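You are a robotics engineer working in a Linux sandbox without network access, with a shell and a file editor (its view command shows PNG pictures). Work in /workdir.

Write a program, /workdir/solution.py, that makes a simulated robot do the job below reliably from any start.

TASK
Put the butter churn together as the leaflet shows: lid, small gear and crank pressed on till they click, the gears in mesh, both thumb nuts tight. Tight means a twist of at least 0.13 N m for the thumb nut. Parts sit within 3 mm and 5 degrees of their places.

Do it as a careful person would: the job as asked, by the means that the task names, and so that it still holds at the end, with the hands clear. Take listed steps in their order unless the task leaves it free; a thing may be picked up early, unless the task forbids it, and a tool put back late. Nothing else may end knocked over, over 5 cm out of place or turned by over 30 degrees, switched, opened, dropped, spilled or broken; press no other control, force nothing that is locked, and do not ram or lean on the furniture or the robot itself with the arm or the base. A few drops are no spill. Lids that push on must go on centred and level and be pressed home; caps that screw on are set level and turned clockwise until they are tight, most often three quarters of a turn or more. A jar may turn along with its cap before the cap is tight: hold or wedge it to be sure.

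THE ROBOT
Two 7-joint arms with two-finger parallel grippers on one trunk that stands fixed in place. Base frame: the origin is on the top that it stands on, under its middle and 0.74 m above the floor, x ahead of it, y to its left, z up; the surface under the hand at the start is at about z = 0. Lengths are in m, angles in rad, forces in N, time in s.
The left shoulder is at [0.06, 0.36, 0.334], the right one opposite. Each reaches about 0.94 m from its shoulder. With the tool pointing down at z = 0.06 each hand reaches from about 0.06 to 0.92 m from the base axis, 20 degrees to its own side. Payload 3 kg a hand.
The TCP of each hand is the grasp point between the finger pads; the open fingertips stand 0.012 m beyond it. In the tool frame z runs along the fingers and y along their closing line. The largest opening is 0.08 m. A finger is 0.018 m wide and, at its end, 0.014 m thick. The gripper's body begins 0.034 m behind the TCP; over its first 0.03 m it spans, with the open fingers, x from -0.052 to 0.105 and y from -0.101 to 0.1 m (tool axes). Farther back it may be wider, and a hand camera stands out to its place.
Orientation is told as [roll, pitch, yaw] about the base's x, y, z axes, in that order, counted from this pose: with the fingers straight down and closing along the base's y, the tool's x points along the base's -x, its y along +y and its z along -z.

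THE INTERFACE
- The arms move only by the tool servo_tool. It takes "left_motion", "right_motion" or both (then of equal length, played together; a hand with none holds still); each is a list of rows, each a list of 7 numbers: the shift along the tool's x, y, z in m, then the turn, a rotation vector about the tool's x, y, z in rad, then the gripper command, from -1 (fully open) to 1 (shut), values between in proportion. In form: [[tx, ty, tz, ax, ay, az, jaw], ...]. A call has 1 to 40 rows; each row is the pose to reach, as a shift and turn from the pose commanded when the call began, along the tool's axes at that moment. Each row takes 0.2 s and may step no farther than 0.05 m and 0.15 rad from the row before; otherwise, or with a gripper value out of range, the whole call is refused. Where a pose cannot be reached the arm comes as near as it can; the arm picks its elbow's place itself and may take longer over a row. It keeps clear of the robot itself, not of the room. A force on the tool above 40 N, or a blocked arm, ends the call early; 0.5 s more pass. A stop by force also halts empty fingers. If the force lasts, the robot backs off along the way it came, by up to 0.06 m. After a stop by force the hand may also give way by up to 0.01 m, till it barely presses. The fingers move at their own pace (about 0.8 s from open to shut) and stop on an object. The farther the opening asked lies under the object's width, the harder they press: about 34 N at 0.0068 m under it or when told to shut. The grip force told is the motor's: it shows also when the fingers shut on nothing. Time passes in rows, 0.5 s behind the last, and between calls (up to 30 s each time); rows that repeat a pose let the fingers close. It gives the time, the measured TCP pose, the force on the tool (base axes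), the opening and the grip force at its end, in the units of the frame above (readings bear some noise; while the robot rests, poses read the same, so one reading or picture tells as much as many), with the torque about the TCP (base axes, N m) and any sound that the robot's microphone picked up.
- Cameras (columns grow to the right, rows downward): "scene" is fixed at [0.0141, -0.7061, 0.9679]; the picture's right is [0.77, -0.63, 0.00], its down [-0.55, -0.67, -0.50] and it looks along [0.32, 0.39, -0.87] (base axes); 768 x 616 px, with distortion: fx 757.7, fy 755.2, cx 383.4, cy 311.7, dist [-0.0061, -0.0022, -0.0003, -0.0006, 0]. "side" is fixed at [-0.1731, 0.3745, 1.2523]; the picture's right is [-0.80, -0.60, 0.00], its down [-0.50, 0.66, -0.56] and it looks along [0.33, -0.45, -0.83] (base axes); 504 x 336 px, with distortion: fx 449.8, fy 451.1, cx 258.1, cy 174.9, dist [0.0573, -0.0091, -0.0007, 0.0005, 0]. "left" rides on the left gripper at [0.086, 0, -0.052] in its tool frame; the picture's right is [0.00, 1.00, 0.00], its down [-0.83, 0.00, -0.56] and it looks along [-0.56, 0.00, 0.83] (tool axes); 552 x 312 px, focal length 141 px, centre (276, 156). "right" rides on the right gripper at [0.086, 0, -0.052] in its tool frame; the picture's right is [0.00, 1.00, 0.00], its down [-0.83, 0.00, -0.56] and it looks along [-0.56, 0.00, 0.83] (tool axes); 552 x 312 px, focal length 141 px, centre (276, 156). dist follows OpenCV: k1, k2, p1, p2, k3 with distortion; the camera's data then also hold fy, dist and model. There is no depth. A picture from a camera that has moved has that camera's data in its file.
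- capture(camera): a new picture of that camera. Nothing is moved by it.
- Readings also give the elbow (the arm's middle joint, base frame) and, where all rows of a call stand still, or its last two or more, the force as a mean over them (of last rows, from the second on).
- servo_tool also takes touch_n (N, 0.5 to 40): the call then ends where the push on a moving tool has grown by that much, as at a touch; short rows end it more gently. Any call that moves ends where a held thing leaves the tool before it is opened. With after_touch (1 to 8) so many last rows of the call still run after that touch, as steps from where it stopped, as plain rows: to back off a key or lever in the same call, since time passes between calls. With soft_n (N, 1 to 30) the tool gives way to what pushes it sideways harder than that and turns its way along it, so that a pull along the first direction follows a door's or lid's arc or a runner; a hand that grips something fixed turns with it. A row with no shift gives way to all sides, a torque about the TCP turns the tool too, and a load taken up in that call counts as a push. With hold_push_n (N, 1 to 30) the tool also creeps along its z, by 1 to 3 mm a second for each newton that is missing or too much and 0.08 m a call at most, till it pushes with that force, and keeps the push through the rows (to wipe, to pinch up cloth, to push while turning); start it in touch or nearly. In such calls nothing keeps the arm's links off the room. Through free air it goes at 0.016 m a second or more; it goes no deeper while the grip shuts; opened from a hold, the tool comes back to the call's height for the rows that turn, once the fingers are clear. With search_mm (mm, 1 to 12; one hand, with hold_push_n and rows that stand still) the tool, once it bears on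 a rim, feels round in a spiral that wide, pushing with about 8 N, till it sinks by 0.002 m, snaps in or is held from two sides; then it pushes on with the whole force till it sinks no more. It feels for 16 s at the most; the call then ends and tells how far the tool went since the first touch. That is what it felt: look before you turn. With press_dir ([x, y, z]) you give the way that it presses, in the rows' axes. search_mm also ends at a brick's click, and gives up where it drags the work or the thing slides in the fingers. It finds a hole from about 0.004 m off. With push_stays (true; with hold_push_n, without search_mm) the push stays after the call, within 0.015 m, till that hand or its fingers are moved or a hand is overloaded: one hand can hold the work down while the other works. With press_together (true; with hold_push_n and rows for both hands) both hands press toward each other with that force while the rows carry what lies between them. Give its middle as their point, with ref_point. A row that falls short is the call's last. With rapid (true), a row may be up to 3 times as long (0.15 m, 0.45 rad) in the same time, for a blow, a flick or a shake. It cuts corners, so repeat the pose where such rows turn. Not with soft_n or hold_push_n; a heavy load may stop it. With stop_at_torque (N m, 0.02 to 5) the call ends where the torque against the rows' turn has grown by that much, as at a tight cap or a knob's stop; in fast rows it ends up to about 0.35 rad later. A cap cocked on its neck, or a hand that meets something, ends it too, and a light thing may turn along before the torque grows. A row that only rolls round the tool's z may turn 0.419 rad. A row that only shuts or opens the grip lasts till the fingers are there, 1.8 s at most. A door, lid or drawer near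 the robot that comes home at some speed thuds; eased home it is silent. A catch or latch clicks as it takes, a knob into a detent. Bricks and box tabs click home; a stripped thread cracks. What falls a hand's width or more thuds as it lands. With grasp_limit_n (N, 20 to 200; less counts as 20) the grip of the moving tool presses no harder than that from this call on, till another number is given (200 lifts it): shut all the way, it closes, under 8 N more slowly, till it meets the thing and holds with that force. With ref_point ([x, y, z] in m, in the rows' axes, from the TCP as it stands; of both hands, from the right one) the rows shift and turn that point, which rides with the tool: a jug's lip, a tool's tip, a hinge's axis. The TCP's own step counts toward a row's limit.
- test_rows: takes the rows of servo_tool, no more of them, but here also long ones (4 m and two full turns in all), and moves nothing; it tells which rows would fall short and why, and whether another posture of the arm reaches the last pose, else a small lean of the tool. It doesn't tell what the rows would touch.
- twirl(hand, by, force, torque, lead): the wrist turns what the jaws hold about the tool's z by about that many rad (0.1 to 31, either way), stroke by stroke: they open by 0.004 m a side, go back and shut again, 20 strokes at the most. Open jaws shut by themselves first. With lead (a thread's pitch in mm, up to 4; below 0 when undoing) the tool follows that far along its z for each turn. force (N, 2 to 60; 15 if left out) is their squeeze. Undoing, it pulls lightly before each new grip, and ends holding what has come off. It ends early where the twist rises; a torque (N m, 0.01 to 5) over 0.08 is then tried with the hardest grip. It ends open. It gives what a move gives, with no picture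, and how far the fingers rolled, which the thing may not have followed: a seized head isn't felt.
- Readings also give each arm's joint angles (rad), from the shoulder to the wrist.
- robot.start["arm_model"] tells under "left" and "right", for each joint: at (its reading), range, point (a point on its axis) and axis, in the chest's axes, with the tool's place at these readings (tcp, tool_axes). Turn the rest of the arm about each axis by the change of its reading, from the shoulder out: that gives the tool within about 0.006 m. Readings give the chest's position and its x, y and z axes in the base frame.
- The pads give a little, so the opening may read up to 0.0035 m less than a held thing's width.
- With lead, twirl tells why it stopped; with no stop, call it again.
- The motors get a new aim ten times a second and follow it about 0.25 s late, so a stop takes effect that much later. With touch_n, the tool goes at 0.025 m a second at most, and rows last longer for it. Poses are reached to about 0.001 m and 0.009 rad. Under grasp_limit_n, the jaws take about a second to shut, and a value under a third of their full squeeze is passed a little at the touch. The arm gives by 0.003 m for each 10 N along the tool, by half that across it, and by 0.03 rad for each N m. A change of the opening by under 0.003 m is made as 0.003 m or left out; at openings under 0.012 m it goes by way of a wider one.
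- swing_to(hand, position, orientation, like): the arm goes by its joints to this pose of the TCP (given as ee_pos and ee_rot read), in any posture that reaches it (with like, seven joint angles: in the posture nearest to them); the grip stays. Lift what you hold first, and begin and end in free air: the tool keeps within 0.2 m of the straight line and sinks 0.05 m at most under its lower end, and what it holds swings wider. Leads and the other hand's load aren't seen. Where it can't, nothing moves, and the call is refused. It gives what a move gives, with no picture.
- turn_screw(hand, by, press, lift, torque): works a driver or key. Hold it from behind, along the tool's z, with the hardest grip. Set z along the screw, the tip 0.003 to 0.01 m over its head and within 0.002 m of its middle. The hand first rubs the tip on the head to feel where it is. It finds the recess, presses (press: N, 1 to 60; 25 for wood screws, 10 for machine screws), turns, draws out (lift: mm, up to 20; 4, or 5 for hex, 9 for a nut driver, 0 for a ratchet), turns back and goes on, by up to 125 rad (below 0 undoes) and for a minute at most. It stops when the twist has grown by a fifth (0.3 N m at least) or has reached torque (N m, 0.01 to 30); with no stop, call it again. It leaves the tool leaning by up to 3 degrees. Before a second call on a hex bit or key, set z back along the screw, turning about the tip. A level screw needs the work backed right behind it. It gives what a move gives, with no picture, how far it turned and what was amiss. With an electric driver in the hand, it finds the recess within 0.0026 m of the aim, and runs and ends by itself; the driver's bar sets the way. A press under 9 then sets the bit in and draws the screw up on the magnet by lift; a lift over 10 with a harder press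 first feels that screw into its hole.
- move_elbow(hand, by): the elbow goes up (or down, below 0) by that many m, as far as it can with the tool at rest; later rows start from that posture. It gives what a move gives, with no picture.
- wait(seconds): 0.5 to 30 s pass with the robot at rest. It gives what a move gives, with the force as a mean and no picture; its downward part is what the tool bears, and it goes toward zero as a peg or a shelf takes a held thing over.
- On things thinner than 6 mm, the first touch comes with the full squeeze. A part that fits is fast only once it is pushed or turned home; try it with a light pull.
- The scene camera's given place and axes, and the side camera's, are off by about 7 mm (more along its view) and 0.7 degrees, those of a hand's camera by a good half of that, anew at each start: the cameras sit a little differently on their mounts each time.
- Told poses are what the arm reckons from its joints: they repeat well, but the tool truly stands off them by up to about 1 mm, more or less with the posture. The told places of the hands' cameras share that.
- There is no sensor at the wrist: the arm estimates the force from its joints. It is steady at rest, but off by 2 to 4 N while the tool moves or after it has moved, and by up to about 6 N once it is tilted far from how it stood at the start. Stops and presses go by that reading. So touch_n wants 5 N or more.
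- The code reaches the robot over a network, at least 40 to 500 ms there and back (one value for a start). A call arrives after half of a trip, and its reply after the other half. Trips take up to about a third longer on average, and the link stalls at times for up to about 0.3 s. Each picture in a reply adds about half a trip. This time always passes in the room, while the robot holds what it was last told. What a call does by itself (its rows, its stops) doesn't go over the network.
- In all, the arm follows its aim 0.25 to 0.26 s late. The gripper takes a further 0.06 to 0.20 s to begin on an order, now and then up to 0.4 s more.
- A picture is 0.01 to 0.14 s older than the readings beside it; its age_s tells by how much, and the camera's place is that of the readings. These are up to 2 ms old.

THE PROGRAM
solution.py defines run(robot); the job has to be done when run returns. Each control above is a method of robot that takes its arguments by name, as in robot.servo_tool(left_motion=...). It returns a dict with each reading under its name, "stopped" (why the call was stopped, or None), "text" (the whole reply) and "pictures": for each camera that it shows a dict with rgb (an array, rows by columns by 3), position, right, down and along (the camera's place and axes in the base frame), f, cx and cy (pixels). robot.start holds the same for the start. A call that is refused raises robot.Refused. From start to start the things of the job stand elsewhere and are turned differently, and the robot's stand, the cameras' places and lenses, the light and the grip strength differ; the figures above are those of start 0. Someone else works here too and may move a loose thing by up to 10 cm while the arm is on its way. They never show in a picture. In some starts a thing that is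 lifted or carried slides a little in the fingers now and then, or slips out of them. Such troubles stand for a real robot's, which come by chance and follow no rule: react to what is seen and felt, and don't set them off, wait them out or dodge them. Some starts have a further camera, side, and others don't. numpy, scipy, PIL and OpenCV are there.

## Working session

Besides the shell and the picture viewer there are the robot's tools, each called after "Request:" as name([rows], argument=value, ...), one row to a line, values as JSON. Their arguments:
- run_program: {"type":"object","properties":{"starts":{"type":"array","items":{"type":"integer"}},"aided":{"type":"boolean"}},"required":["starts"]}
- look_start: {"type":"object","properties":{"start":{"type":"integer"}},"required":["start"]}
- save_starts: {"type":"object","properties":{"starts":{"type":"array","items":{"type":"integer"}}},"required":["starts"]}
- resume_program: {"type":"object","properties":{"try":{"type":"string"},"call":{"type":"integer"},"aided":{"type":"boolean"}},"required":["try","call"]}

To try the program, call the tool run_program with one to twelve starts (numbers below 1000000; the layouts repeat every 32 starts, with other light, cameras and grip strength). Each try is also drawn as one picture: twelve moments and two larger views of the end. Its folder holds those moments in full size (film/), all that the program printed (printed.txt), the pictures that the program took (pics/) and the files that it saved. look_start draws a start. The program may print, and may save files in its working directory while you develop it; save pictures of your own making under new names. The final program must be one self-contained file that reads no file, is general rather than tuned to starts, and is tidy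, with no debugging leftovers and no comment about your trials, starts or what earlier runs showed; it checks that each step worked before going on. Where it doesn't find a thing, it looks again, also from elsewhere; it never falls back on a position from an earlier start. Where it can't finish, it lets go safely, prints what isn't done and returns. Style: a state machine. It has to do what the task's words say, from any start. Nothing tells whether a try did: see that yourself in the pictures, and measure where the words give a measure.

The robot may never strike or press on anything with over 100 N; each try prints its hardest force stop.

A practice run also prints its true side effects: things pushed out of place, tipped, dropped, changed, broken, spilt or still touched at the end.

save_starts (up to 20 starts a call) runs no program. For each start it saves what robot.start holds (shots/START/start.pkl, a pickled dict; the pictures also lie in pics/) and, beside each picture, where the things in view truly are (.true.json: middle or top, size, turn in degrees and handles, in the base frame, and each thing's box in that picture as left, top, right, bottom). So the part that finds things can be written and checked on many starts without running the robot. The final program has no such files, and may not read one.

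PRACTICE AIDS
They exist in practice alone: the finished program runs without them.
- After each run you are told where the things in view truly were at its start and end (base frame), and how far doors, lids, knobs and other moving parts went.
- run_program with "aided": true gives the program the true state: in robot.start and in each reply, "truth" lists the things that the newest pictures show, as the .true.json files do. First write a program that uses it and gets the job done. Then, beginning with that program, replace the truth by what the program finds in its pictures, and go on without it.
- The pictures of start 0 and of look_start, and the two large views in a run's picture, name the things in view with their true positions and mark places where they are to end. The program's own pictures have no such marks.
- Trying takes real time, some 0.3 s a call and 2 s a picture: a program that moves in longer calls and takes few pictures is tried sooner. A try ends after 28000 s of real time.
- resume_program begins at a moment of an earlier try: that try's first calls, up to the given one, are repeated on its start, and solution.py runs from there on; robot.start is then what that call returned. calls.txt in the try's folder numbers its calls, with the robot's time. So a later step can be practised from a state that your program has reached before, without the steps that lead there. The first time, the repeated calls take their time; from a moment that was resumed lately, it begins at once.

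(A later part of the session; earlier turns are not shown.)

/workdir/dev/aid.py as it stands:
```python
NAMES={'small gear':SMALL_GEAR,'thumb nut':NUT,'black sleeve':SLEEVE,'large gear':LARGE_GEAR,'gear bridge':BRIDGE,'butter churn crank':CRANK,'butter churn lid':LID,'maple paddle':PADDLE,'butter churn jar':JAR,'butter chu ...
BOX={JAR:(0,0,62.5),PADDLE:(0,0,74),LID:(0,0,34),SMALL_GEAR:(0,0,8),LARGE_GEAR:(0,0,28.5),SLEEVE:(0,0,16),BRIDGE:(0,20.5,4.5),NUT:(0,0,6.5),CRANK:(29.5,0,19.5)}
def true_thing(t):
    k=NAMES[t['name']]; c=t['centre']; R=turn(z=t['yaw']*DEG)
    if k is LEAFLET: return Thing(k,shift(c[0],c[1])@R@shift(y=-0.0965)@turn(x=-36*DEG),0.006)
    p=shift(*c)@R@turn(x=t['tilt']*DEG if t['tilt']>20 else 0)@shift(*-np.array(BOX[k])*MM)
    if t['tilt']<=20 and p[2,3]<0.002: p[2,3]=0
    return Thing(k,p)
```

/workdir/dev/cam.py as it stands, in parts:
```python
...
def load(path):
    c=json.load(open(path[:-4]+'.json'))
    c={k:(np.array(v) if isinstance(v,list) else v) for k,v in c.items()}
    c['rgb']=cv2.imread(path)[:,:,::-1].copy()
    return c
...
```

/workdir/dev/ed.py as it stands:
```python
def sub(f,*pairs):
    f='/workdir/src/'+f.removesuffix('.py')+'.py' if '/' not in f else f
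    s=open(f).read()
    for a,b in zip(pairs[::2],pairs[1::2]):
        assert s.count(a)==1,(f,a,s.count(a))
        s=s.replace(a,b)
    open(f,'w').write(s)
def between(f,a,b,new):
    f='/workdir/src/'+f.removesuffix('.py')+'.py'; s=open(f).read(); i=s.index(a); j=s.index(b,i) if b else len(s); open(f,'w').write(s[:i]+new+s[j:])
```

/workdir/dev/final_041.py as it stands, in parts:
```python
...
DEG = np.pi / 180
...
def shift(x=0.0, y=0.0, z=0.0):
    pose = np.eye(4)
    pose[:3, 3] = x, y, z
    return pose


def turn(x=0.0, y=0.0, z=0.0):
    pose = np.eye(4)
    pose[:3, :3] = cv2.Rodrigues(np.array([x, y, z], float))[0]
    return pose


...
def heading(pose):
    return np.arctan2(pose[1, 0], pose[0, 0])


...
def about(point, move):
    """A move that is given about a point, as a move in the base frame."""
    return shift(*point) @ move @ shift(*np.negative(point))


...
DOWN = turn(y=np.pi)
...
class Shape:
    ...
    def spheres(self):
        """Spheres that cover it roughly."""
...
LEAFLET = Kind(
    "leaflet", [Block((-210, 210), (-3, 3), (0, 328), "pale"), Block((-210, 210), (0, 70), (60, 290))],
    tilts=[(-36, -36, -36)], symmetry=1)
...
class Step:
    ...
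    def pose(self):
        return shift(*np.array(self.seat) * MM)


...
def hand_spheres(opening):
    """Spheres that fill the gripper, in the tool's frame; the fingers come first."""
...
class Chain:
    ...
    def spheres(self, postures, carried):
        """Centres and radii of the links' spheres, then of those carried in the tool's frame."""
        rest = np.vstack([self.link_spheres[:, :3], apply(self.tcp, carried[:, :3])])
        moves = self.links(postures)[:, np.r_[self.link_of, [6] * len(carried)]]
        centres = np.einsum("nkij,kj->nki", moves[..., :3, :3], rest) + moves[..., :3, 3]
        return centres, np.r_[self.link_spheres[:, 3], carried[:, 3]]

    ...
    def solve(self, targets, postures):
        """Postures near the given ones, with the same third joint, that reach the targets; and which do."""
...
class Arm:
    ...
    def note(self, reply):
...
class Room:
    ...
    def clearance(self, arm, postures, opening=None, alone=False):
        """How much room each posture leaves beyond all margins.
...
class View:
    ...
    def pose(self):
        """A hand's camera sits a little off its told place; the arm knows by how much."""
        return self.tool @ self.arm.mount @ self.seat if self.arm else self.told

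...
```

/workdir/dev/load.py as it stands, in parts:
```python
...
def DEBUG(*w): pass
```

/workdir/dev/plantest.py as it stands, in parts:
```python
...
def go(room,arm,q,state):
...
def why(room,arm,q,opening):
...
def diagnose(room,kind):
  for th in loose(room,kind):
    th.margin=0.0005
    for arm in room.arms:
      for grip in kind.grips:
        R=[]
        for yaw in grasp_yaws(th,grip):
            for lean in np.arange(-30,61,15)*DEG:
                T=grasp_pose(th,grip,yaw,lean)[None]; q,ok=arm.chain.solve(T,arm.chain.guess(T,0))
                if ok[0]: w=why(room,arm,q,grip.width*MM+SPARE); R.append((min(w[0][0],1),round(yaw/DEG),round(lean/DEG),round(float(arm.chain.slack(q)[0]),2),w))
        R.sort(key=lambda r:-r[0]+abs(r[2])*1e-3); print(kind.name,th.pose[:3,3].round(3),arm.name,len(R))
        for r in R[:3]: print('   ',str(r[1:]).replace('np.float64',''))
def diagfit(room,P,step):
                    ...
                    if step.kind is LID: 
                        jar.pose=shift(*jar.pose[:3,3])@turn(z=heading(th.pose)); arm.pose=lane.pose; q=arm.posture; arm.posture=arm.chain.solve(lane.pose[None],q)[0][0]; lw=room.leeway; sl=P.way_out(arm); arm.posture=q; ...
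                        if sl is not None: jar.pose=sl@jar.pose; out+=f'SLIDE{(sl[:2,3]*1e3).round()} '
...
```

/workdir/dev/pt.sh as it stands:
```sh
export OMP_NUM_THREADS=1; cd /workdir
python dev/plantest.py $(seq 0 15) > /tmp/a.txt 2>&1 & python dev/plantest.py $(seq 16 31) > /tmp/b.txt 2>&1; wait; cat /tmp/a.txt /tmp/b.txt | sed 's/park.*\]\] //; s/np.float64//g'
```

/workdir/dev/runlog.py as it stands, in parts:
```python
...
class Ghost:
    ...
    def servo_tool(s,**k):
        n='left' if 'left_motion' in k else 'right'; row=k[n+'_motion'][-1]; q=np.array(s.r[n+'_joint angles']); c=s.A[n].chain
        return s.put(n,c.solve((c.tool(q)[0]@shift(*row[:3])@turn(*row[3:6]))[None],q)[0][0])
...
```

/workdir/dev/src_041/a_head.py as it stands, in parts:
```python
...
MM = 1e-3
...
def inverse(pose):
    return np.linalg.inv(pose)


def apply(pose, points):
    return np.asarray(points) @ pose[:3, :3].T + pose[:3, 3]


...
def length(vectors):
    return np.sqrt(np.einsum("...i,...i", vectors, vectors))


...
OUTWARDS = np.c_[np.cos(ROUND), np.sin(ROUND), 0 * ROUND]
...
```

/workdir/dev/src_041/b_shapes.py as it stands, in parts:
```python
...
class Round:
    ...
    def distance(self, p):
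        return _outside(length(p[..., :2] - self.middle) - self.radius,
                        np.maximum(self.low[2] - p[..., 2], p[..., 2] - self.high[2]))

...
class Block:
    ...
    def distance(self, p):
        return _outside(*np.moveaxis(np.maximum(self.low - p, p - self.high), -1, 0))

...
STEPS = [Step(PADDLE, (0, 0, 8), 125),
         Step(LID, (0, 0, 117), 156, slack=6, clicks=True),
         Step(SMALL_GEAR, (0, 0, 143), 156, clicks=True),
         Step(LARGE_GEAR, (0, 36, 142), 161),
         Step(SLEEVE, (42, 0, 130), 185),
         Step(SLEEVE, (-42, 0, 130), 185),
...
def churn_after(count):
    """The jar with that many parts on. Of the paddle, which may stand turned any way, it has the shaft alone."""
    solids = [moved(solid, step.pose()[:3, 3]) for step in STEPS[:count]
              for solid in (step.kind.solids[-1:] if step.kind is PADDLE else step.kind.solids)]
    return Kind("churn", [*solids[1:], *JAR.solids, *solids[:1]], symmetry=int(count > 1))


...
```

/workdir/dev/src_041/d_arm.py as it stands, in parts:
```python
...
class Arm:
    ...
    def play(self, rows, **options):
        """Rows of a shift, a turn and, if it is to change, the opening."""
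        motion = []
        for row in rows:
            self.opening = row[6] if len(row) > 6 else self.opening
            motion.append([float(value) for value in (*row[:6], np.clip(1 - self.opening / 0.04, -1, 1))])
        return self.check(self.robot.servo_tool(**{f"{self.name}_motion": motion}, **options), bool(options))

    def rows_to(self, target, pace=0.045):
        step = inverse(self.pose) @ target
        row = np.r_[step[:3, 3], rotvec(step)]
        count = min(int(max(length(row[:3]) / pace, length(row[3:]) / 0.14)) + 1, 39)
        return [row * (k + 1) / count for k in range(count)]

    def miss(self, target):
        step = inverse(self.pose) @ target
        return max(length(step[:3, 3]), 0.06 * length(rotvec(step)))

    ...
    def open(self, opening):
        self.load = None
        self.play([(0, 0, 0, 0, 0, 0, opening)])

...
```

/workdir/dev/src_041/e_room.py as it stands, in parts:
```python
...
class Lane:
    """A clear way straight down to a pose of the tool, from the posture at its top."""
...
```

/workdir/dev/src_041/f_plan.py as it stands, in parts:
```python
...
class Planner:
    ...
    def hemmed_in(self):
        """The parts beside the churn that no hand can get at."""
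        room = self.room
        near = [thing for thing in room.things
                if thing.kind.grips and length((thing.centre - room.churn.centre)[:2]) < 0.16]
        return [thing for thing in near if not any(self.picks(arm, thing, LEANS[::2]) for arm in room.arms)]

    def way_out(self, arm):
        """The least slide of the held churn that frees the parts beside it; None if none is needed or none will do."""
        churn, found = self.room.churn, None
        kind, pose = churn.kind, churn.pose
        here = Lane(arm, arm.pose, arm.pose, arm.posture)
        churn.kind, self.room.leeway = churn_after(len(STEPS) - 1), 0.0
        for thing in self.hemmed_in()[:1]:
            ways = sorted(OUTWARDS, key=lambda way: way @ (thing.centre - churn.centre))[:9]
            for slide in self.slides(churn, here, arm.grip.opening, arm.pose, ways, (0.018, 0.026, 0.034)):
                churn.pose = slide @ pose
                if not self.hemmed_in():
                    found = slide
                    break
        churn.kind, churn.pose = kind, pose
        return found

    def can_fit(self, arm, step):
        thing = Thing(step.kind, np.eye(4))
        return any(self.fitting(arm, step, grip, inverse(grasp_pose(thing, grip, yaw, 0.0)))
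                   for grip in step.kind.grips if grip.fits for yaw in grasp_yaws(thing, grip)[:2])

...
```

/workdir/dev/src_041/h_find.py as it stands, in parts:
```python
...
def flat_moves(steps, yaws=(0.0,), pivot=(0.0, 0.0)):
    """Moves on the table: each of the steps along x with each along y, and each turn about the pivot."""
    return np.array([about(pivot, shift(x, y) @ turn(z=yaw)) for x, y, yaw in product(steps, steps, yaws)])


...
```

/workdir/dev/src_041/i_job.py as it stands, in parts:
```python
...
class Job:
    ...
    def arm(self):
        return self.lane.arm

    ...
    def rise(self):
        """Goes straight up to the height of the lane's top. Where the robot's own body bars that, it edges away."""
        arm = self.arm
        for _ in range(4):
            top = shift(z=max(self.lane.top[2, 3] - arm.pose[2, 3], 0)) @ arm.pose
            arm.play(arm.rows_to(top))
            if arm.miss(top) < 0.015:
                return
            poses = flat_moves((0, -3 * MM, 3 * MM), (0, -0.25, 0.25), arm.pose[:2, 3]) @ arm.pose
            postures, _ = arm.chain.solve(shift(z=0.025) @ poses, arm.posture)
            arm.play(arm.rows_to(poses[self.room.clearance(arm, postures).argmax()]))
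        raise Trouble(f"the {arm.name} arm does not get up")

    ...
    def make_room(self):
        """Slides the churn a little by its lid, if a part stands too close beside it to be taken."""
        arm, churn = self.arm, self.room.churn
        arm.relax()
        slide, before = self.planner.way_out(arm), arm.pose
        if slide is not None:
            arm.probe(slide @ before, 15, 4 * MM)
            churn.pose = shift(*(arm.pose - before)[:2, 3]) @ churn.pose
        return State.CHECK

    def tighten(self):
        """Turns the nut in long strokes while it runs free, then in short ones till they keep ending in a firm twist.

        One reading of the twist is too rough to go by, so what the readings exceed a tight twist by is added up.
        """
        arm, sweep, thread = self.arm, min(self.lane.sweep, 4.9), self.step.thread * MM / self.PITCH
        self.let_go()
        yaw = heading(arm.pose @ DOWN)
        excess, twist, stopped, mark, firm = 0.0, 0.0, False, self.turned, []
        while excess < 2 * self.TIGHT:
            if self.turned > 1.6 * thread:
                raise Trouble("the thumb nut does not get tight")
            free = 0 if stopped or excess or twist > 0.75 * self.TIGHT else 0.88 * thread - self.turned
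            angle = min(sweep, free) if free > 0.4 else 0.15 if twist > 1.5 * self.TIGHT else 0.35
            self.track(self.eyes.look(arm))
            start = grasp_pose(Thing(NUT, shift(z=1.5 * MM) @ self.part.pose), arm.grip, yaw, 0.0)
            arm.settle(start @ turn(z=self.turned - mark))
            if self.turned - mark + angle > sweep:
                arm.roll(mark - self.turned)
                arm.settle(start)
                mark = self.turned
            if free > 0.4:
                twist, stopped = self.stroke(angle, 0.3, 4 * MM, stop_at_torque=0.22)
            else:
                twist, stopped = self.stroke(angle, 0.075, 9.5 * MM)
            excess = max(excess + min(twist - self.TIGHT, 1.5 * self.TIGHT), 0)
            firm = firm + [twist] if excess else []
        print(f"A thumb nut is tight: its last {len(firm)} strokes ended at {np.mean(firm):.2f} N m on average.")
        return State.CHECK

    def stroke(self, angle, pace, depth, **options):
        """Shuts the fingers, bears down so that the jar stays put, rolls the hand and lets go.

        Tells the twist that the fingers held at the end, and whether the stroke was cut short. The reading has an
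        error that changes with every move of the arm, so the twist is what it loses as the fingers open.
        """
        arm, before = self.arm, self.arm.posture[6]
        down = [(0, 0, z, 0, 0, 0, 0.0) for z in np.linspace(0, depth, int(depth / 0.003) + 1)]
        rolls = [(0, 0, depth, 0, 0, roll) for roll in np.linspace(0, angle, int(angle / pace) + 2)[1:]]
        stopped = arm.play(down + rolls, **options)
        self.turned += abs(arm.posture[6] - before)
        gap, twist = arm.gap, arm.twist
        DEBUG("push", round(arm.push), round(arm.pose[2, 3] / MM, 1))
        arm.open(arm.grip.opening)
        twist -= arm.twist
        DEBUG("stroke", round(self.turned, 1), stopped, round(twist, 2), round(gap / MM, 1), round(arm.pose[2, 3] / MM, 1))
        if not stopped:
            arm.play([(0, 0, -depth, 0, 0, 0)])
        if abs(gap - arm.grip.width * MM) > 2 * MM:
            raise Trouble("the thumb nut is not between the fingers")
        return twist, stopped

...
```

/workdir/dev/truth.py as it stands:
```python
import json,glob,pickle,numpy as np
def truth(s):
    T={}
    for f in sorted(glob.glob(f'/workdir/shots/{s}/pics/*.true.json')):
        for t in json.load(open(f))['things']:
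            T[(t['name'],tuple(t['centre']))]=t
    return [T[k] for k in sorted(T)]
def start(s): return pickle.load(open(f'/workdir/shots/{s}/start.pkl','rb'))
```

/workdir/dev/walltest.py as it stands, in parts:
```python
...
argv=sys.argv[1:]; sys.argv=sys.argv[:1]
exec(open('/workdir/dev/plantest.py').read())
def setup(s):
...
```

View /workdir/runs/042_start317/film.png

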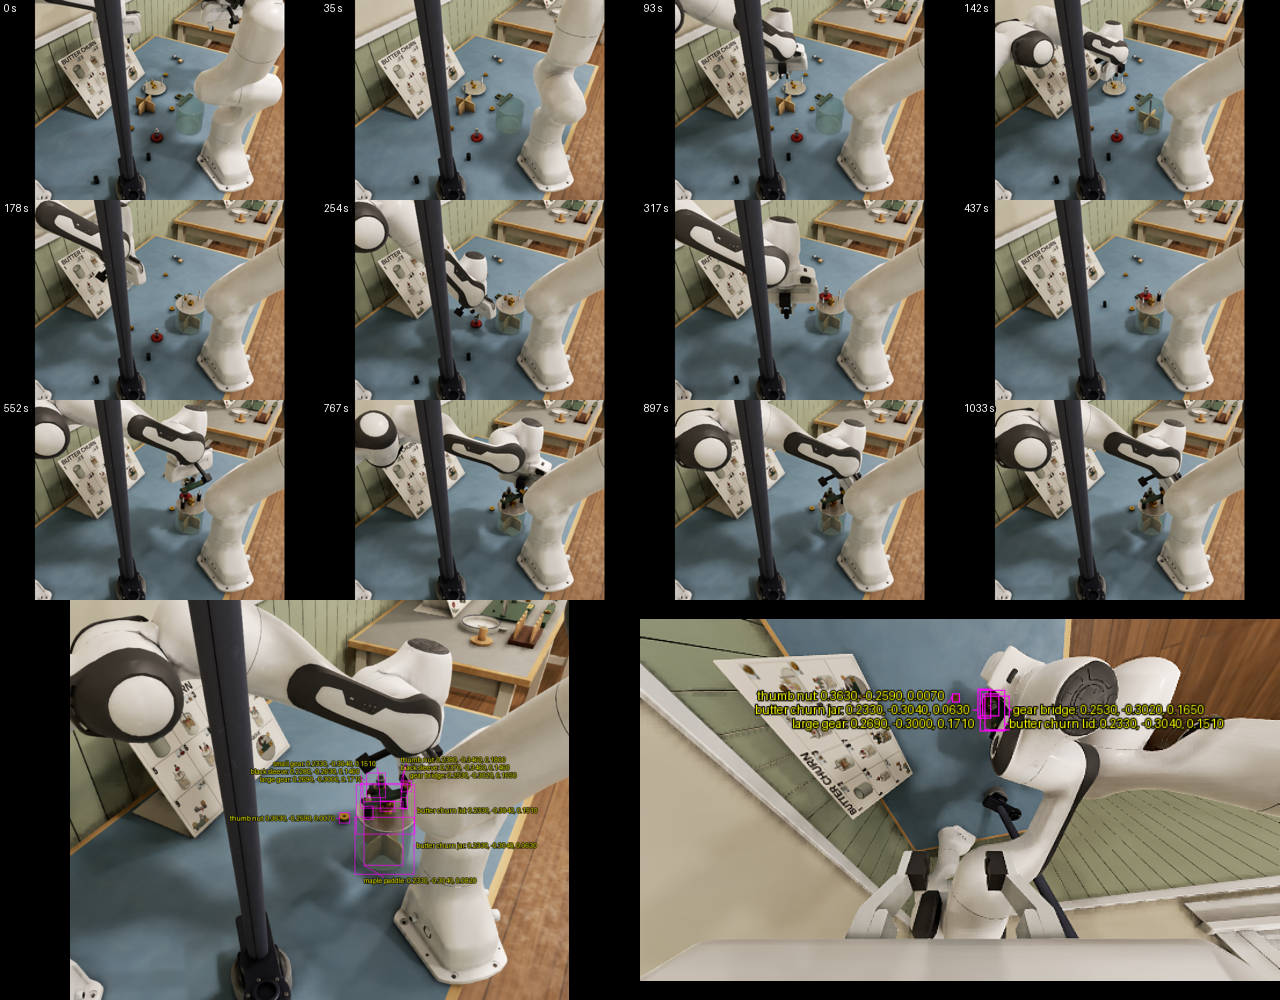

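View /workdir/runs/042_start313/film.png

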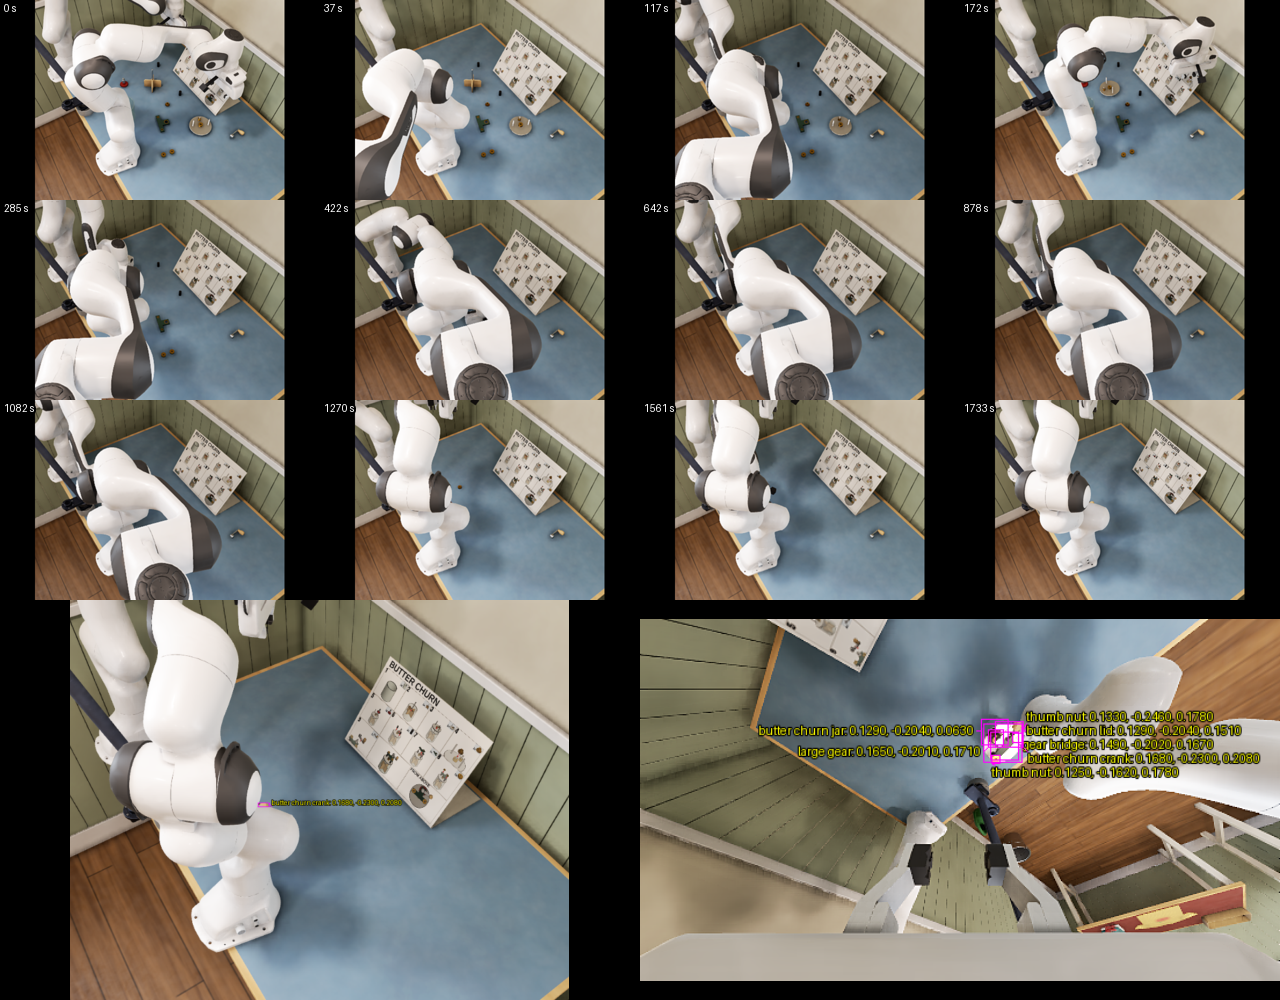

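```bash
cd /workdir; grep -n "wait" runs/042_start317/calls.txt | head -3; grep -n "wait" runs/042_start313/calls.txt; ls runs/042_start317/pics | tail -4; cat runs/042_start317/pics/$(ls runs/042_start317/pics | grep json | tail -1)
```

```text
400:400 802.8 s wait
410:410 812.9 s wait
420:420 823.0 s wait
381:381 677.4 s wait
620:620 974.5 s wait
660:660 1024.0 s wait
693:693 1064.1 s wait
776:776 1195.8 s wait
433_left.json
433_left.png
440_left.json
440_left.png
{"position": [0.3114, -0.3931, 0.2395], "right": [-0.5586, -0.8295, 0.0009], "down": [-0.686, 0.4625, 0.5616], "along": [-0.4663, 0.3131, -0.8273], "f": 141.3, "cx": 276.0, "cy": 156.0, "age_s": 0.042}
```

```bash
cd /workdir; sed -n 340,412p runs/042_start317/calls.txt | awk '{printf "%s %s %s; ", $1,$2,$4}'; echo; python - <<'EOF'
import json,glob,numpy as np
for run,lo in (('042_start317',330),('042_start313',330)):
    out=[]
    for p in sorted(glob.glob(f'/workdir/runs/{run}/pics/*.json'),key=lambda p:int(p.split('/')[-1].split('_')[0])):
        n=int(p.split('/')[-1].split('_')[0])
        if lo<=n<=lo+470:
            j=json.load(open(p)); r,d,a=map(np.array,(j['right'],j['down'],j['along'])); z=-0.56*d+0.83*a; x=-0.83*d-0.56*a
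            t=np.array(j['position'])-0.086*x+0.052*z
            if t[2]<0.21: out.append(f"{n}:{t[0]*1e3:.0f},{t[1]*1e3:.0f},{t[2]*1e3:.0f}/{np.degrees(np.arctan2(-x[1],-x[0])):.0f}")
    print(run,' '.join(out))
EOF
cat > solution.py <<'EOF'
import numpy as np, pickle
def run(robot):
    s = robot.start
    pickle.dump({k: v for k, v in s.items() if k != "pictures"}, open("stuck.pkl", "wb"))
    print(s["left_ee_pos"], s["left_ee_rot"], s["left_joint angles"], s["right_joint angles"])
    for name, row in dict(up=(0,0,-.02,0,0,0), px=(.01,0,0,0,0,0), mx=(-.01,0,0,0,0,0), py=(0,.01,0,0,0,0), my=(0,-.01,0,0,0,0), cw=(0,0,0,0,0,.14), ccw=(0,0,0,0,0,-.14)).items():
        r = robot.test_rows(left_motion=[list(row) + [0.0]])
        print(name, r["text"][:330].replace("\n", " | "))
    r = robot.servo_tool(left_motion=[[0,0,-.02,0,0,0,0.0]])
    print(r["left_ee_pos"], r["text"][:400].replace("\n", " | "))
EOF
```

```text
340 711.4 servo_tool; 341 712.5 servo_tool; 342 712.7 capture; 343 715.2 servo_tool; 344 716.3 servo_tool; 345 717.4 servo_tool; 346 720.2 servo_tool; 347 722.3 servo_tool; 348 723.2 servo_tool; 349 723.5 capture; 350 726.0 servo_tool; 351 727.1 servo_tool; 352 728.7 servo_tool; 353 729.8 servo_tool; 354 734.1 servo_tool; 355 736.1 servo_tool; 356 737.0 servo_tool; 357 737.2 capture; 358 738.8 servo_tool; 359 740.7 servo_tool; 360 741.9 servo_tool; 361 744.8 servo_tool; 362 746.3 servo_tool; 363 747.2 servo_tool; 364 747.5 capture; 365 749.4 servo_tool; 366 751.3 servo_tool; 367 752.5 servo_tool; 368 753.6 servo_tool; 369 756.7 servo_tool; 370 758.2 servo_tool; 371 759.2 servo_tool; 372 759.4 capture; 373 761.1 servo_tool; 374 763.0 servo_tool; 375 764.1 servo_tool; 376 767.2 servo_tool; 377 769.2 servo_tool; 378 770.1 servo_tool; 379 770.3 capture; 380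 772.1 servo_tool; 381 773.2 servo_tool; 382 775.2 servo_tool; 383 776.3 servo_tool; 384 779.4 servo_tool; 385 781.4 servo_tool; 386 782.3 servo_tool; 387 782.5 capture; 388 784.3 servo_tool; 389 786.2 servo_tool; 390 788.4 servo_tool; 391 791.7 servo_tool; 392 793.2 servo_tool; 393 794.2 servo_tool; 394 794.4 capture; 395 796.4 servo_tool; 396 798.3 servo_tool; 397 799.3 servo_tool; 398 800.2 servo_tool; 399 801.1 servo_tool; 400 802.8 wait; 401 803.8 servo_tool; 402 804.7 servo_tool; 403 805.6 servo_tool; 404 806.5 servo_tool; 405 807.5 servo_tool; 406 808.4 servo_tool; 407 809.3 servo_tool; 408 810.3 servo_tool; 409 811.2 servo_tool; 410 812.9 wait; 411 813.9 servo_tool; 412 814.8 servo_tool; 
042_start317 332:420,-139,70/0 348:258,-338,195/-86 355:258,-339,189/139 362:257,-338,188/138 372:258,-340,188/139 379:258,-340,189/139 386:257,-340,188/-142 393:256,-340,188/-159 402:256,-342,188/139 409:254,-341,189/138 417:251,-342,188/139 425:247,-343,189/138 433:244,-344,189/138 440:240,-345,188/146
042_start313 334:170,-213,188/-173 341:169,-215,188/-171 348:165,-217,189/-88 354:166,-218,188/-99 359:166,-219,188/-118 365:165,-219,187/-72 371:165,-220,188/-92 377:165,-221,188/-82 382:165,-221,188/-101 388:165,-221,189/-86 394:165,-221,189/-104 404:165,-222,188/-172 412:162,-222,189/-172 419:162,-223,187/-173 444:162,-225,190/-93 449:162,-225,188/-153 458:160,-225,189/-153 465:157,-226,188/-153 474:156,-228,189/-153 482:155,-228,188/-153 489:155,-230,188/-114 494:154,-230,188/-133 499:153,-229,188/-152 506:153,-230,188/-153 513:152,-231,188/-113 522:151,-231,188/-152 529:150,-231,188/-151 535:148,-234,188/-123 540:148,-234,189/-140 547:147,-233,189/-149 554:146,-234,188/-147 562:144,-234,188/-146 569:142,-236,189/-144 575:142,-237,188/-103 580:141,-237,189/-122 587:141,-237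,188/-142 595:139,-238,188/-141 601:138,-240,188/-105 606:137,-240,189/-123 613:138,-240,188/-139 620:136,-239,188/-139 629:136,-240,188/-138 638:134,-240,189/-112 643:134,-240,188/-131 648:133,-242,186/-139 656:133,-242,189/-113 661:133,-241,188/-132 666:133,-243,187/-136 689:135,-244,186/-93 695:134,-244,189/-113 701:133,-244,189/-132 707:133,-244,187/-136 728:134,-246,186/-92 734:133,-246,189/-113 739:134,-245,189/-130 761:134,-247,186/-93 767:134,-246,188/-113 772:132,-248,187/-131 777:134,-247,187/-135
```

Request:
resume_program(try="042_start317", call=410)

```text
start 317: the program ran to its end; ended at 816 s after 8 calls; force stops 0; side effects: none; picture: runs/043_start317/film.png
truly, at the start (base frame, m): butter churn jar middle [0.244, -0.298, 0.063], turned 122.0 degrees; maple paddle middle [0.4, -0.138, 0.074], turned -46.0 degrees; large gear middle [0.213, -0.146, 0.029], turned 43.0 degrees; gear bridge middle [0.43, -0.33, 0.005], turned -55.0 degrees; black sleeve middle [0.117, -0.088, 0.016], turned -4.0 degrees; black sleeve middle [0.068, 0.112, 0.016], turned -101.0 degrees; butter churn lid middle [0.54, -0.218, 0.034], turned -86.0 degrees; small gear middle [0.292, -0.049, 0.008], turned -95.0 degrees; thumb nut middle [0.363, -0.259, 0.007], turned -90.0 degrees; thumb nut middle [0.643, -0.309, 0.007], turned 5.0 degrees; butter churn crank middle [0.782, -0.42, 0.012], turned -141.0 degrees; butter churn leaflet middle [0.608, 0.012, 0.133], turned -44.0 degrees
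truly, at the end (base frame, m): butter churn jar middle [0.233, -0.304, 0.063], turned 110.0 degrees; maple paddle middle [0.233, -0.304, 0.082], turned -61.0 degrees; large gear middle [0.269, -0.3, 0.171], turned -111.0 degrees; gear bridge middle [0.253, -0.302, 0.165], turned -84.0 degrees; black sleeve middle [0.237, -0.346, 0.146], turned 77.0 degrees; black sleeve middle [0.228, -0.263, 0.146], turned 175.0 degrees; butter churn lid middle [0.233, -0.304, 0.151], turned -84.0 degrees; small gear middle [0.233, -0.304, 0.151], turned -164.0 degrees; thumb nut middle [0.363, -0.259, 0.007], turned -90.0 degrees; thumb nut middle [0.238, -0.346, 0.18], turned -20.0 degrees; butter churn crank middle [0.782, -0.42, 0.012], turned -141.0 degrees
[0.2366, -0.3463, 0.1881] [-0.005, 0.002, -1.601] [1.216, 0.714, 0.145, 1.396, -0.103, 1.044, -0.222] [0.532, -0.665, -0.003, 1.932, -0.005, 1.874, -1.562]
up left hand would fall short: row 1 (row 1: the arm would meet the other arm; short by 0.02 m and 0.0 rad; no clear posture reaches the last pose from here; it does with the tool turned by [0.0, 0.262, 0.0] rad about the base axes)
px every row is in reach
mx left hand would fall short: row 1 (row 1: the arm would meet the other arm; short by 0.01 m and 0.0 rad; no clear posture reaches the last pose from here; it does with the tool turned by [-0.262, 0.0, 0.0] rad about the base axes)
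py every row is in reach
my left hand would fall short: row 1 (row 1: the arm would meet the other arm; short by 0.01 m and 0.0 rad; no clear posture reaches the last pose from here; it does with the tool turned by [0.0, 0.262, 0.0] rad about the base axes)
cw every row is in reach
ccw left hand would fall short: row 1 (row 1: the arm would meet the other arm; short by 0.0 m and 0.14 rad; no clear posture reaches the last pose from here; it does with the tool turned by [-0.035, 0.262, 0.0] rad about the base axes)
[0.2366, -0.3463, 0.1881] t: 815.8 | left_ee_pos: [0.2366, -0.3463, 0.1881] | left_ee_rot: [-0.005, 0.002, -1.601] | left_wrist_force: [0.7, 1.2, -1.6] | left_moment: [-0.29, 0.02, 0.0] | left_finger_gap: 0.0406 | left_grip_force: 0.1 | left_joint angles: [1.216, 0.714, 0.145, 1.396, -0.103, 1.044, -0.222] | left_elbow: [0.142, 0.104, 0.519] | left hand out of reach, approached as far as the arm can: row 1 (row 1: the arm would meet the oth
```

```bash
cd /workdir; cp dev/final_041.py solution.py; ls runs/043_start317; cat > dev/t56.py <<'EOF'
import sys
sys.argv=sys.argv[:1]
exec(open('/workdir/dev/walltest.py').read())
s=pickle.load(open('/workdir/runs/043_start317/stuck.pkl','rb'))
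room,P=setup(29); L,R=room.arms
for a in room.arms: a.note(s); a.parked=a.posture
room.things=[t for t in room.things if t.kind is LEAFLET]
print(L.pose.round(3), heading(L.pose@DOWN)/DEG)
def cl(T):
    q,ok=L.chain.solve(T[None],L.posture); return round(room.clearance(L,q)[0]*1e3,1),why(room,L,q,0.04)[:2]
for name,row in dict(now=(0,0,0,0),up=(0,0,-.02,0),px=(.01,0,0,0),mx=(-.01,0,0,0),py=(0,.01,0,0),my=(0,-.01,0,0),cw=(0,0,0,.14),ccw=(0,0,0,-.14)).items():
    print(name,str(cl(L.pose@shift(*row[:3])@turn(z=row[3]))).replace('np.float64',''))
for z in (0,0.025,0.05,0.08):
    print(z,[ (round(a),cl(shift(z=z)@about(L.pose[:3,3],turn(z=a*DEG))@L.pose)[0].item()) for a in range(-135,46,15)])
c,r=R.chain.spheres(R.posture,hand_spheres(0.08)); print(np.c_[c[0],r][:9].round(3))
EOF
export OMP_NUM_THREADS=1; python dev/t56.py
```

```text
calls.txt
film
film.png
printed.txt
solution.py
stuck.pkl
[[ 0.03   1.    -0.005  0.237]
 [ 1.    -0.03   0.002 -0.346]
 [ 0.002 -0.005 -1.     0.188]
 [ 0.     0.     0.     1.   ]] -91.7305430004448
now ((-35.0), [((-35.0), 'pedR', 18), ((-15.9), 'other', 18)])
up ((-32.8), [((-32.8), 'pedR', 18), ((-16.4), 'other', 38)])
px ((-27.6), [((-27.6), 'pedR', 18), ((-13.5), 'other', 18)])
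mx ((-42.2), [((-42.2), 'pedR', 18), ((-22.1), 'other', 18)])
py ((-30.0), [((-30.0), 'pedR', 18), ((-11.6), 'other', 18)])
my ((-39.4), [((-39.4), 'pedR', 18), ((-23.5), 'other', 66)])
cw ((-35.0), [((-35.0), 'pedR', 18), ((-15.9), 'other', 18)])
ccw ((-35.0), [((-35.0), 'pedR', 18), ((-19.9), 'other', 66)])
0 [(-135, -35.4), (-120, -35.6), (-105, -35.7), (-90, -35.7), (-75, -35.7), (-60, -35.7), (-45, -35.5), (-30, -35.4), (-15, -35.2), (0, -35.0), (15, -34.9), (30, -34.7), (45, -34.5)]
0.025 [(-135, -32.0), (-120, -32.0), (-105, -32.1), (-90, -32.0), (-75, -31.9), (-60, -31.8), (-45, -31.7), (-30, -31.5), (-15, -31.3), (0, -31.1), (15, -31.0), (30, -30.8), (45, -30.7)]
0.05 [(-135, -24.6), (-120, -18.4), (-105, -18.3), (-90, -18.2), (-75, -18.1), (-60, -17.9), (-45, -17.8), (-30, -17.6), (-15, -17.4), (0, -17.3), (15, -24.7), (30, -29.1), (45, -23.9)]
0.08 [(-135, -24.4), (-120, -11.2), (-105, 5.0), (-90, 5.1), (-75, 5.3), (-60, 5.5), (-45, 5.6), (-30, 5.8), (-15, -6.8), (0, -14.7), (15, -24.5), (30, -29.3), (45, -23.6)]
[[ 0.078 -0.39   0.254  0.06 ]
 [ 0.    -0.355  0.396  0.06 ]
 [ 0.096 -0.42   0.334  0.062]
 [ 0.06  -0.36   0.334  0.062]
 [ 0.024 -0.3    0.334  0.062]
 [ 0.01  -0.39   0.409  0.062]
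 [-0.018 -0.406  0.45   0.062]
 [-0.046 -0.423  0.492  0.062]
 [-0.074 -0.439  0.533  0.062]]
```

```bash
cd /workdir; cat > /tmp/e4.py <<'EOF'
exec(open('/workdir/dev/ed.py').read())
between('f_plan','    def way_out(self','    def can_fit(self','''    def crowding(self, places):
        """How cramped the churn would be at each place: near the robot's body, or nearer to things than at present."""
        room = self.room
        body = np.min([thing.kind.distance(thing.pose, places + (0, 0, 0.25)) for thing in room.fixtures], 0)
        gaps = np.minimum([thing.kind.distance(thing.pose, np.vstack([room.churn.pose[:3, 3], places]))
                           for thing in room.things if thing is not room.churn], 0.13)
        return np.maximum(0.2 - body, 0) + 0.4 * np.maximum(gaps[:, :1] - gaps[:, 1:], 0).sum(0)

    def way_out(self, arm):
        """The short slide of the held churn, if any, that leaves the most room and hems in no part."""
        churn, found = self.room.churn, None
        kind, pose = churn.kind, churn.pose
        here = Lane(arm, arm.pose, arm.pose, arm.posture)
        churn.kind, self.room.leeway = churn_after(len(STEPS) - 1), 0.0
        slides = self.slides(churn, here, arm.grip.opening, arm.pose, OUTWARDS, (0.018, 0.028, 0.038, 0.048))
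        steps = np.vstack([np.zeros(3), slides[:, :3, 3]])
        for step in steps[np.argsort(self.crowding(pose[:3, 3] + steps) + 0.25 * length(steps))]:
            churn.pose = shift(*step) @ pose
            if not self.hemmed_in():
                found = shift(*step) if step.any() else None
                break
        churn.kind, churn.pose = kind, pose
        return found

''')
sub('i_job',
'''        for _ in range(4):
            top = shift(z=max(self.lane.top[2, 3] - arm.pose[2, 3], 0)) @ arm.pose
''','''        for _ in range(6):
            top = shift(z=max(self.lane.top[2, 3] - arm.pose[2, 3], 0)) @ arm.pose
''',
'''            poses = flat_moves((0, -3 * MM, 3 * MM), (0, -0.25, 0.25), arm.pose[:2, 3]) @ arm.pose
            postures, _ = arm.chain.solve(shift(z=0.025) @ poses, arm.posture)
            arm.play(arm.rows_to(poses[self.room.clearance(arm, postures).argmax()]))
''','''            poses = flat_moves((0, -4 * MM, 4 * MM), (0, -0.2, 0.2), arm.pose[:2, 3])[1:] @ arm.pose
            postures, _ = arm.chain.solve(shift(z=0.025) @ poses, arm.posture)
            for pose in poses[np.argsort(-self.room.clearance(arm, postures))]:
                arm.play(arm.rows_to(pose))
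                if arm.miss(pose) < 2 * MM:
                    break
''',
'''        """Slides the churn a little by its lid, if a part stands too close beside it to be taken."""
''','''        """Slides the churn a little by its lid, if it stands too close to the robot, or to a part to be taken."""
''',
'''        yaw = heading(arm.pose @ DOWN)
''','''        place, yaw = arm.pose[:3, 3], heading(arm.pose @ DOWN)
''',
'''self.stroke(angle, 0.3, 4 * MM, stop_at_torque=0.22)''','''self.stroke(place, angle, 0.3, 4 * MM, stop_at_torque=0.22)''',
'''self.stroke(angle, 0.075, 9.5 * MM)''','''self.stroke(place, angle, 0.075, 9.5 * MM)''',
'''    def stroke(self, angle, pace, depth, **options):
        """Shuts the fingers, bears down so that the jar stays put, rolls the hand and lets go.
''','''    def stroke(self, place, angle, pace, depth, **options):
        """Shuts the fingers, draws the creeping jar back to its place, bears down on it, rolls the hand and lets go.
''',
'''        down = [(0, 0, z, 0, 0, 0, 0.0) for z in np.linspace(0, depth, int(depth / 0.003) + 1)]
        rolls = [(0, 0, depth, 0, 0, roll) for roll in np.linspace(0, angle, int(angle / pace) + 2)[1:]]
        stopped = arm.play(down + rolls, **options)
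''','''        x, y = np.clip(apply(inverse(arm.pose), place)[:2], -4 * MM, 4 * MM)
        down = [(x, y, z, 0, 0, 0) for z in np.linspace(0, depth, int(depth / 0.003) + 1)]
        rolls = [(x, y, depth, 0, 0, roll) for roll in np.linspace(0, angle, int(angle / pace) + 2)[1:]]
        DEBUG("pull", round(x / MM, 1), round(y / MM, 1))
        stopped = arm.play([np.zeros(7), *down, *rolls], **options)
''')
sub('/workdir/dev/plantest.py',"sl=P.way_out(arm);","t1=time.time(); sl=P.way_out(arm); out+=f'[{time.time()-t1:.0f}s,d{min(length((jar.pose-a.chain.foot)[:2,3]) for a in arms):.2f}]';")
EOF
python /tmp/e4.py; timeout 575 bash dev/pt.sh | cut -c1-230
```

```text
0: padL [0s,d0.20]SLIDE[42. 24.] lidL smaR~(-0,1:0) smaL larR~(-0,1:0) larL sleL sleL briR~(15,16:0) briL thuR~(-0,1:0) thuL[3.9] thuR~(-0,1:0) thuL[3.9] craR~(45,-35:0) craL  18s
nopark right [((153.5), 'churn', 0), ((193.9), 'floor', 0), ((204.1), 'mast', 17)] [ 0.52 -0.66  0.    1.93  0.    1.87  0.  ] [-1.57  0.07  0.    1.22  0.    1.85 -1.57] [ 1.37  0.32  0.    2.01 -0.    0.82 -0.28] [ 0.26 -0.66  0
then ok
1: padR~(-0,-2:1) padL [0s,d0.18]SLIDE[34. 34.] lidL smaL larL sleR~(-15,-17:1)<2,2> sleL sleL~(45,43:0)<4,4> sleL briL~(7,6:1) briL thuR~(-0,-2:1) thuL[2.1] thuR~(45,43:0) thuL[4.2] craL~(45,-35:3) craL  66s
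2: padL [0s,d0.36]lidL smaL larL sleL sleL briL~(-8,-11:1) briL thuR[5.2] thuR[5.2] craL~(45,-37:3)<3,3> craL  13s
3: padL [0s,d0.34]lidL smaR larL sleL sleR~(-8,-7:0) sleR briL thuL[5.0] thuL~(30,31:0) thuL[5.2] craR~(-8,57:18) craR  9s
4: padL [0s,d0.43]lidR smaR larL sleL sleL briR thuR[5.2] thuR~(-8,-4:0) thuR[5.0] craR~(45,-33:0) craR  7s
5: padL [0s,d0.46]lidL smaR larR sleR sleL~(7,5:0) sleL briL~(15,13:0) briL thuL[5.0] thuL~(30,28:0) thuL[5.0] craL~(-23,56:0) craL  11s
6: padL [0s,d0.29]SLIDE[17. -5.] lidL smaL larL sleL sleR~(7,5:0) sleR TUG48l45[129.  60.]!0/6s top0.25,0.25 briL~(7,9:1) briL thuL~(37,35:1) thuL[5.2] thuR~(22,20:0) thuR[5.0] craR~(45,-36:3) craR  18s
7: padL<2,2> [1s,d0.21]SLIDE[34. 34.] lidL smaL<2,2> larR~(52,53:1) larL sleL sleL briR~(15,16:1) briL thuR~(7,8:1) thuL[5.0] thuR~(22,23:1) thuL[5.0] craR~(45,-35:0) craR  20s
8: padL [0s,d0.41]lidL smaR larL sleL sleL briL~(30,35:0) briL thuR[5.0] thuR~(-23,-18:0) thuR[5.0] craR~(45,-31:0) craR  8s
9: padL [1s,d0.41]lidR smaL larL sleL sleL briR~(-15,-17:0) briR thuR[5.2] thuR~(52,48:3) thuL[5.0] craR~(-0,59:20) craR  11s
10: padL lidR~(-0,0:0) [1s,d0.28]lidL smaL larL sleL sleL briL~(7,8:0) briL thuR~(-0,0:0) thuL[3.9] thuR~(-8,-7:0) thuL[3.9] craR~(45,-36:0) craL  14s
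11: padL lidR~(-0,1:0) [0s,d0.29]lidL smaL~(7,8:0) smaL larL sleL sleL briL~(15,16:0) briL thuR~(-0,1:0) thuL[3.9] thuR~(-15,-14:0) thuL[3.9] craR~(45,-35:0) craR  13s
12: padL [23s,d0.49]SLIDE[-24.  14.] lidL smaL~(45,42:1) smaL larR sleR sleR~(15,12:0) sleR briL thuL[5.2] thuL~(22,19:0) thuL[5.0] TUG78l30[122. -78.]!0/11s top0.25,0.25 craL~(22,-37:23) craL  44s
13: padL lidR~(-0,-3:0) [1s,d0.27]lidL smaL larR~(7,5:0) larR sleL~(22,20:0) sleL sleL~(-30,-33:0) sleL briR thuR~(-0,-3:0) thuL[5.0] thuR~(45,42:0) thuL[3.9] craR~(45,-36:3) craR  21s
14: padL [0s,d0.41]lidR smaR~(45,46:0) smaR larR sleL sleL briL~(45,46:0) briL thuR[3.9] thuR~(-15,-14:2) thuR[5.0] craR~(45,-35:2) craR  10s
15: padR [0s,d0.36]SLIDE[ 34. -34.] lidR smaR larR sleL sleL briL<2,2> thuR[5.5] thuL~(45,44:0)<2,2> thuL[5.2] craR~(30,30:80) craR~(-8,58:15) craR  10s
16: padL [0s,d0.35]lidR smaL larL sleL sleL briL thuR[5.2] thuR~(30,26:0) thuL[5.0] craR~(-15,57:5)<2,2> craR  9s
17: padL [1s,d0.32]lidR smaL larL sleL sleL briR~(45,46:3) briL thuR~(-23,-19:1) thuR[5.2] thuR~(30,34:1) thuL[3.9] craR~(45,-32:1) craR  12s
18: padL lidR~(-0,-4:1) [0s,d0.26]SLIDE[18.  0.] lidL smaL~(7,3:0) smaL larL sleL sleR~(-23,-27:1) sleL briL~(-8,-12:1) briL thuR~(-0,-4:1) thuL[4.2] thuR~(-0,-4:1) thuL[3.9] craR~(45,-38:3) craL  22s
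19: padR [0s,d0.49]lidL smaR larR~(-15,-16:0) larR sleL~(22,21:1) sleL sleR~(-15,-16:0) sleR briL thuL~(15,14:1) thuL[5.0] thuL~(-15,-16:0) thuL[5.0] craR~(-23,57:1) craR  17s
20: padR [1s,d0.35]lidR smaL~(7,7:0) smaL larL sleR sleL~(-8,-8:0) sleL briL thuL[5.0] thuR[5.0] craR~(-30,50:0) craR  14s
21: padR~(-0,0:1) padL [0s,d0.25]SLIDE[ 9. 16.] lidL smaL larR sleL sleL~(45,45:0) sleL briL~(7,8:1) briL thuR~(-0,0:1) thuL[4.2] thuL~(30,30:0) thuL[3.9] craR~(-0,59:23) craR  20s
22: padL~(37,35:1) padL [0s,d0.41]lidR smaR larL sleL sleR~(-8,-10:0) sleR briR thuR[5.2] thuR[5.0] craR~(-23,56:2) craR  12s
23: padL [1s,d0.41]lidR smaR larR sleL sleR briL thuL~(15,14:2) thuL[5.2] thuL~(-15,-16:1)<2,2> thuL[5.0] craR~(45,-37:0) craR  10s
24: padL [1s,d0.35]lidR smaR~(-8,-7:0) smaR larR sleL sleL briL~(-15,-14:0) briL thuL[3.9] thuR[5.5] craR~(-15,57:10) craR  9s
25: padL lidR~(-0,-0:1) [0s,d0.21]SLIDE[24. 42.] lidL smaL larL sleL sleL briL<2,2> thuR~(30,30:1) thuL[4.5] thuR~(37,37:0) thuL[4.5] craR~(45,-36:1) craR  9s
nopark right [((100.4), 'other', 74), ((151.4), 'churn', 0), ((153.2), 'mast', 18)] [ 0.79 -0.66  0.    1.93 -0.    1.87 -1.57] [-1.83  0.07  0.    1.22 -0.    1.85 -0.  ] [ 1.4   0.27  0.    2.08  0.    0.79 -3.06] [ 0.52 -0.33  
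then ok
26: padL<2,2> lidR~(-0,-3:1) [0s,d0.18]SLIDE[24. 42.] lidL<2,2> smaL larR~(30,27:0) larL sleR~(-0,-3:1) sleL sleL~(15,12:1)<2,2> sleL briL thuR~(-0,-3:1) thuL[4.2] thuL~(22,20:1) thuL[4.5] craR~(45,-36:3) craL  45s
27: padL lidR~(-0,-2:1) [1s,d0.26]lidL smaL larL sleL sleL briR~(22,21:1) briL thuL~(22,21:1) thuL[5.0] thuR~(22,21:1) thuL[5.0] craR~(45,-38:0) craL  13s
28: padL~(15,14:0) padL [11s,d0.40]SLIDE[24. 14.] lidL smaR larR sleL sleL~(22,22:0) sleL briL thuL~(-23,-23:1) thuL[5.0] thuL~(37,37:0)<2,2> thuL[5.2] craR~(45,-37:1) craR  25s
29: padL<2,2> [1s,d0.19]lidL smaL larL sleL~(7,7:0) sleL sleR~(15,15:0) sleL briL~(-8,-8:0) briL thuR~(-0,-0:0) thuL[2.4] thuL~(-8,-8:0) thuL[4.7] craR~(-23,58:0) craL  20s
nopark right [((163.0), 'other', 80), ((165.8), 'churn', 0), ((194.1), 'floor', 0)] [ 0.52 -0.66  0.    1.93 -0.    1.87  0.  ] [-1.83  0.07  0.    1.23 -0.    1.85 -1.57] [ 0.86  0.43  0.5   1.69 -0.23  1.08  1.03] [ 0.52 -0.33  
then ok
30: padL [0s,d0.20]SLIDE[42. 24.] lidL smaL larL sleL sleL briR~(-0,1:0) briL thuR~(-0,1:0) thuL[5.0] thuR~(-0,1:0) thuL[5.0] craR~(37,-38:5) craR  35s
31: padL [0s,d0.28]lidL smaL larL sleL sleL briL~(-23,-24:1) briL thuR~(-0,-2:0) thuL[4.2] thuR~(-0,-2:0) thuL[4.2] craR~(45,-35:3) craL  11s
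```

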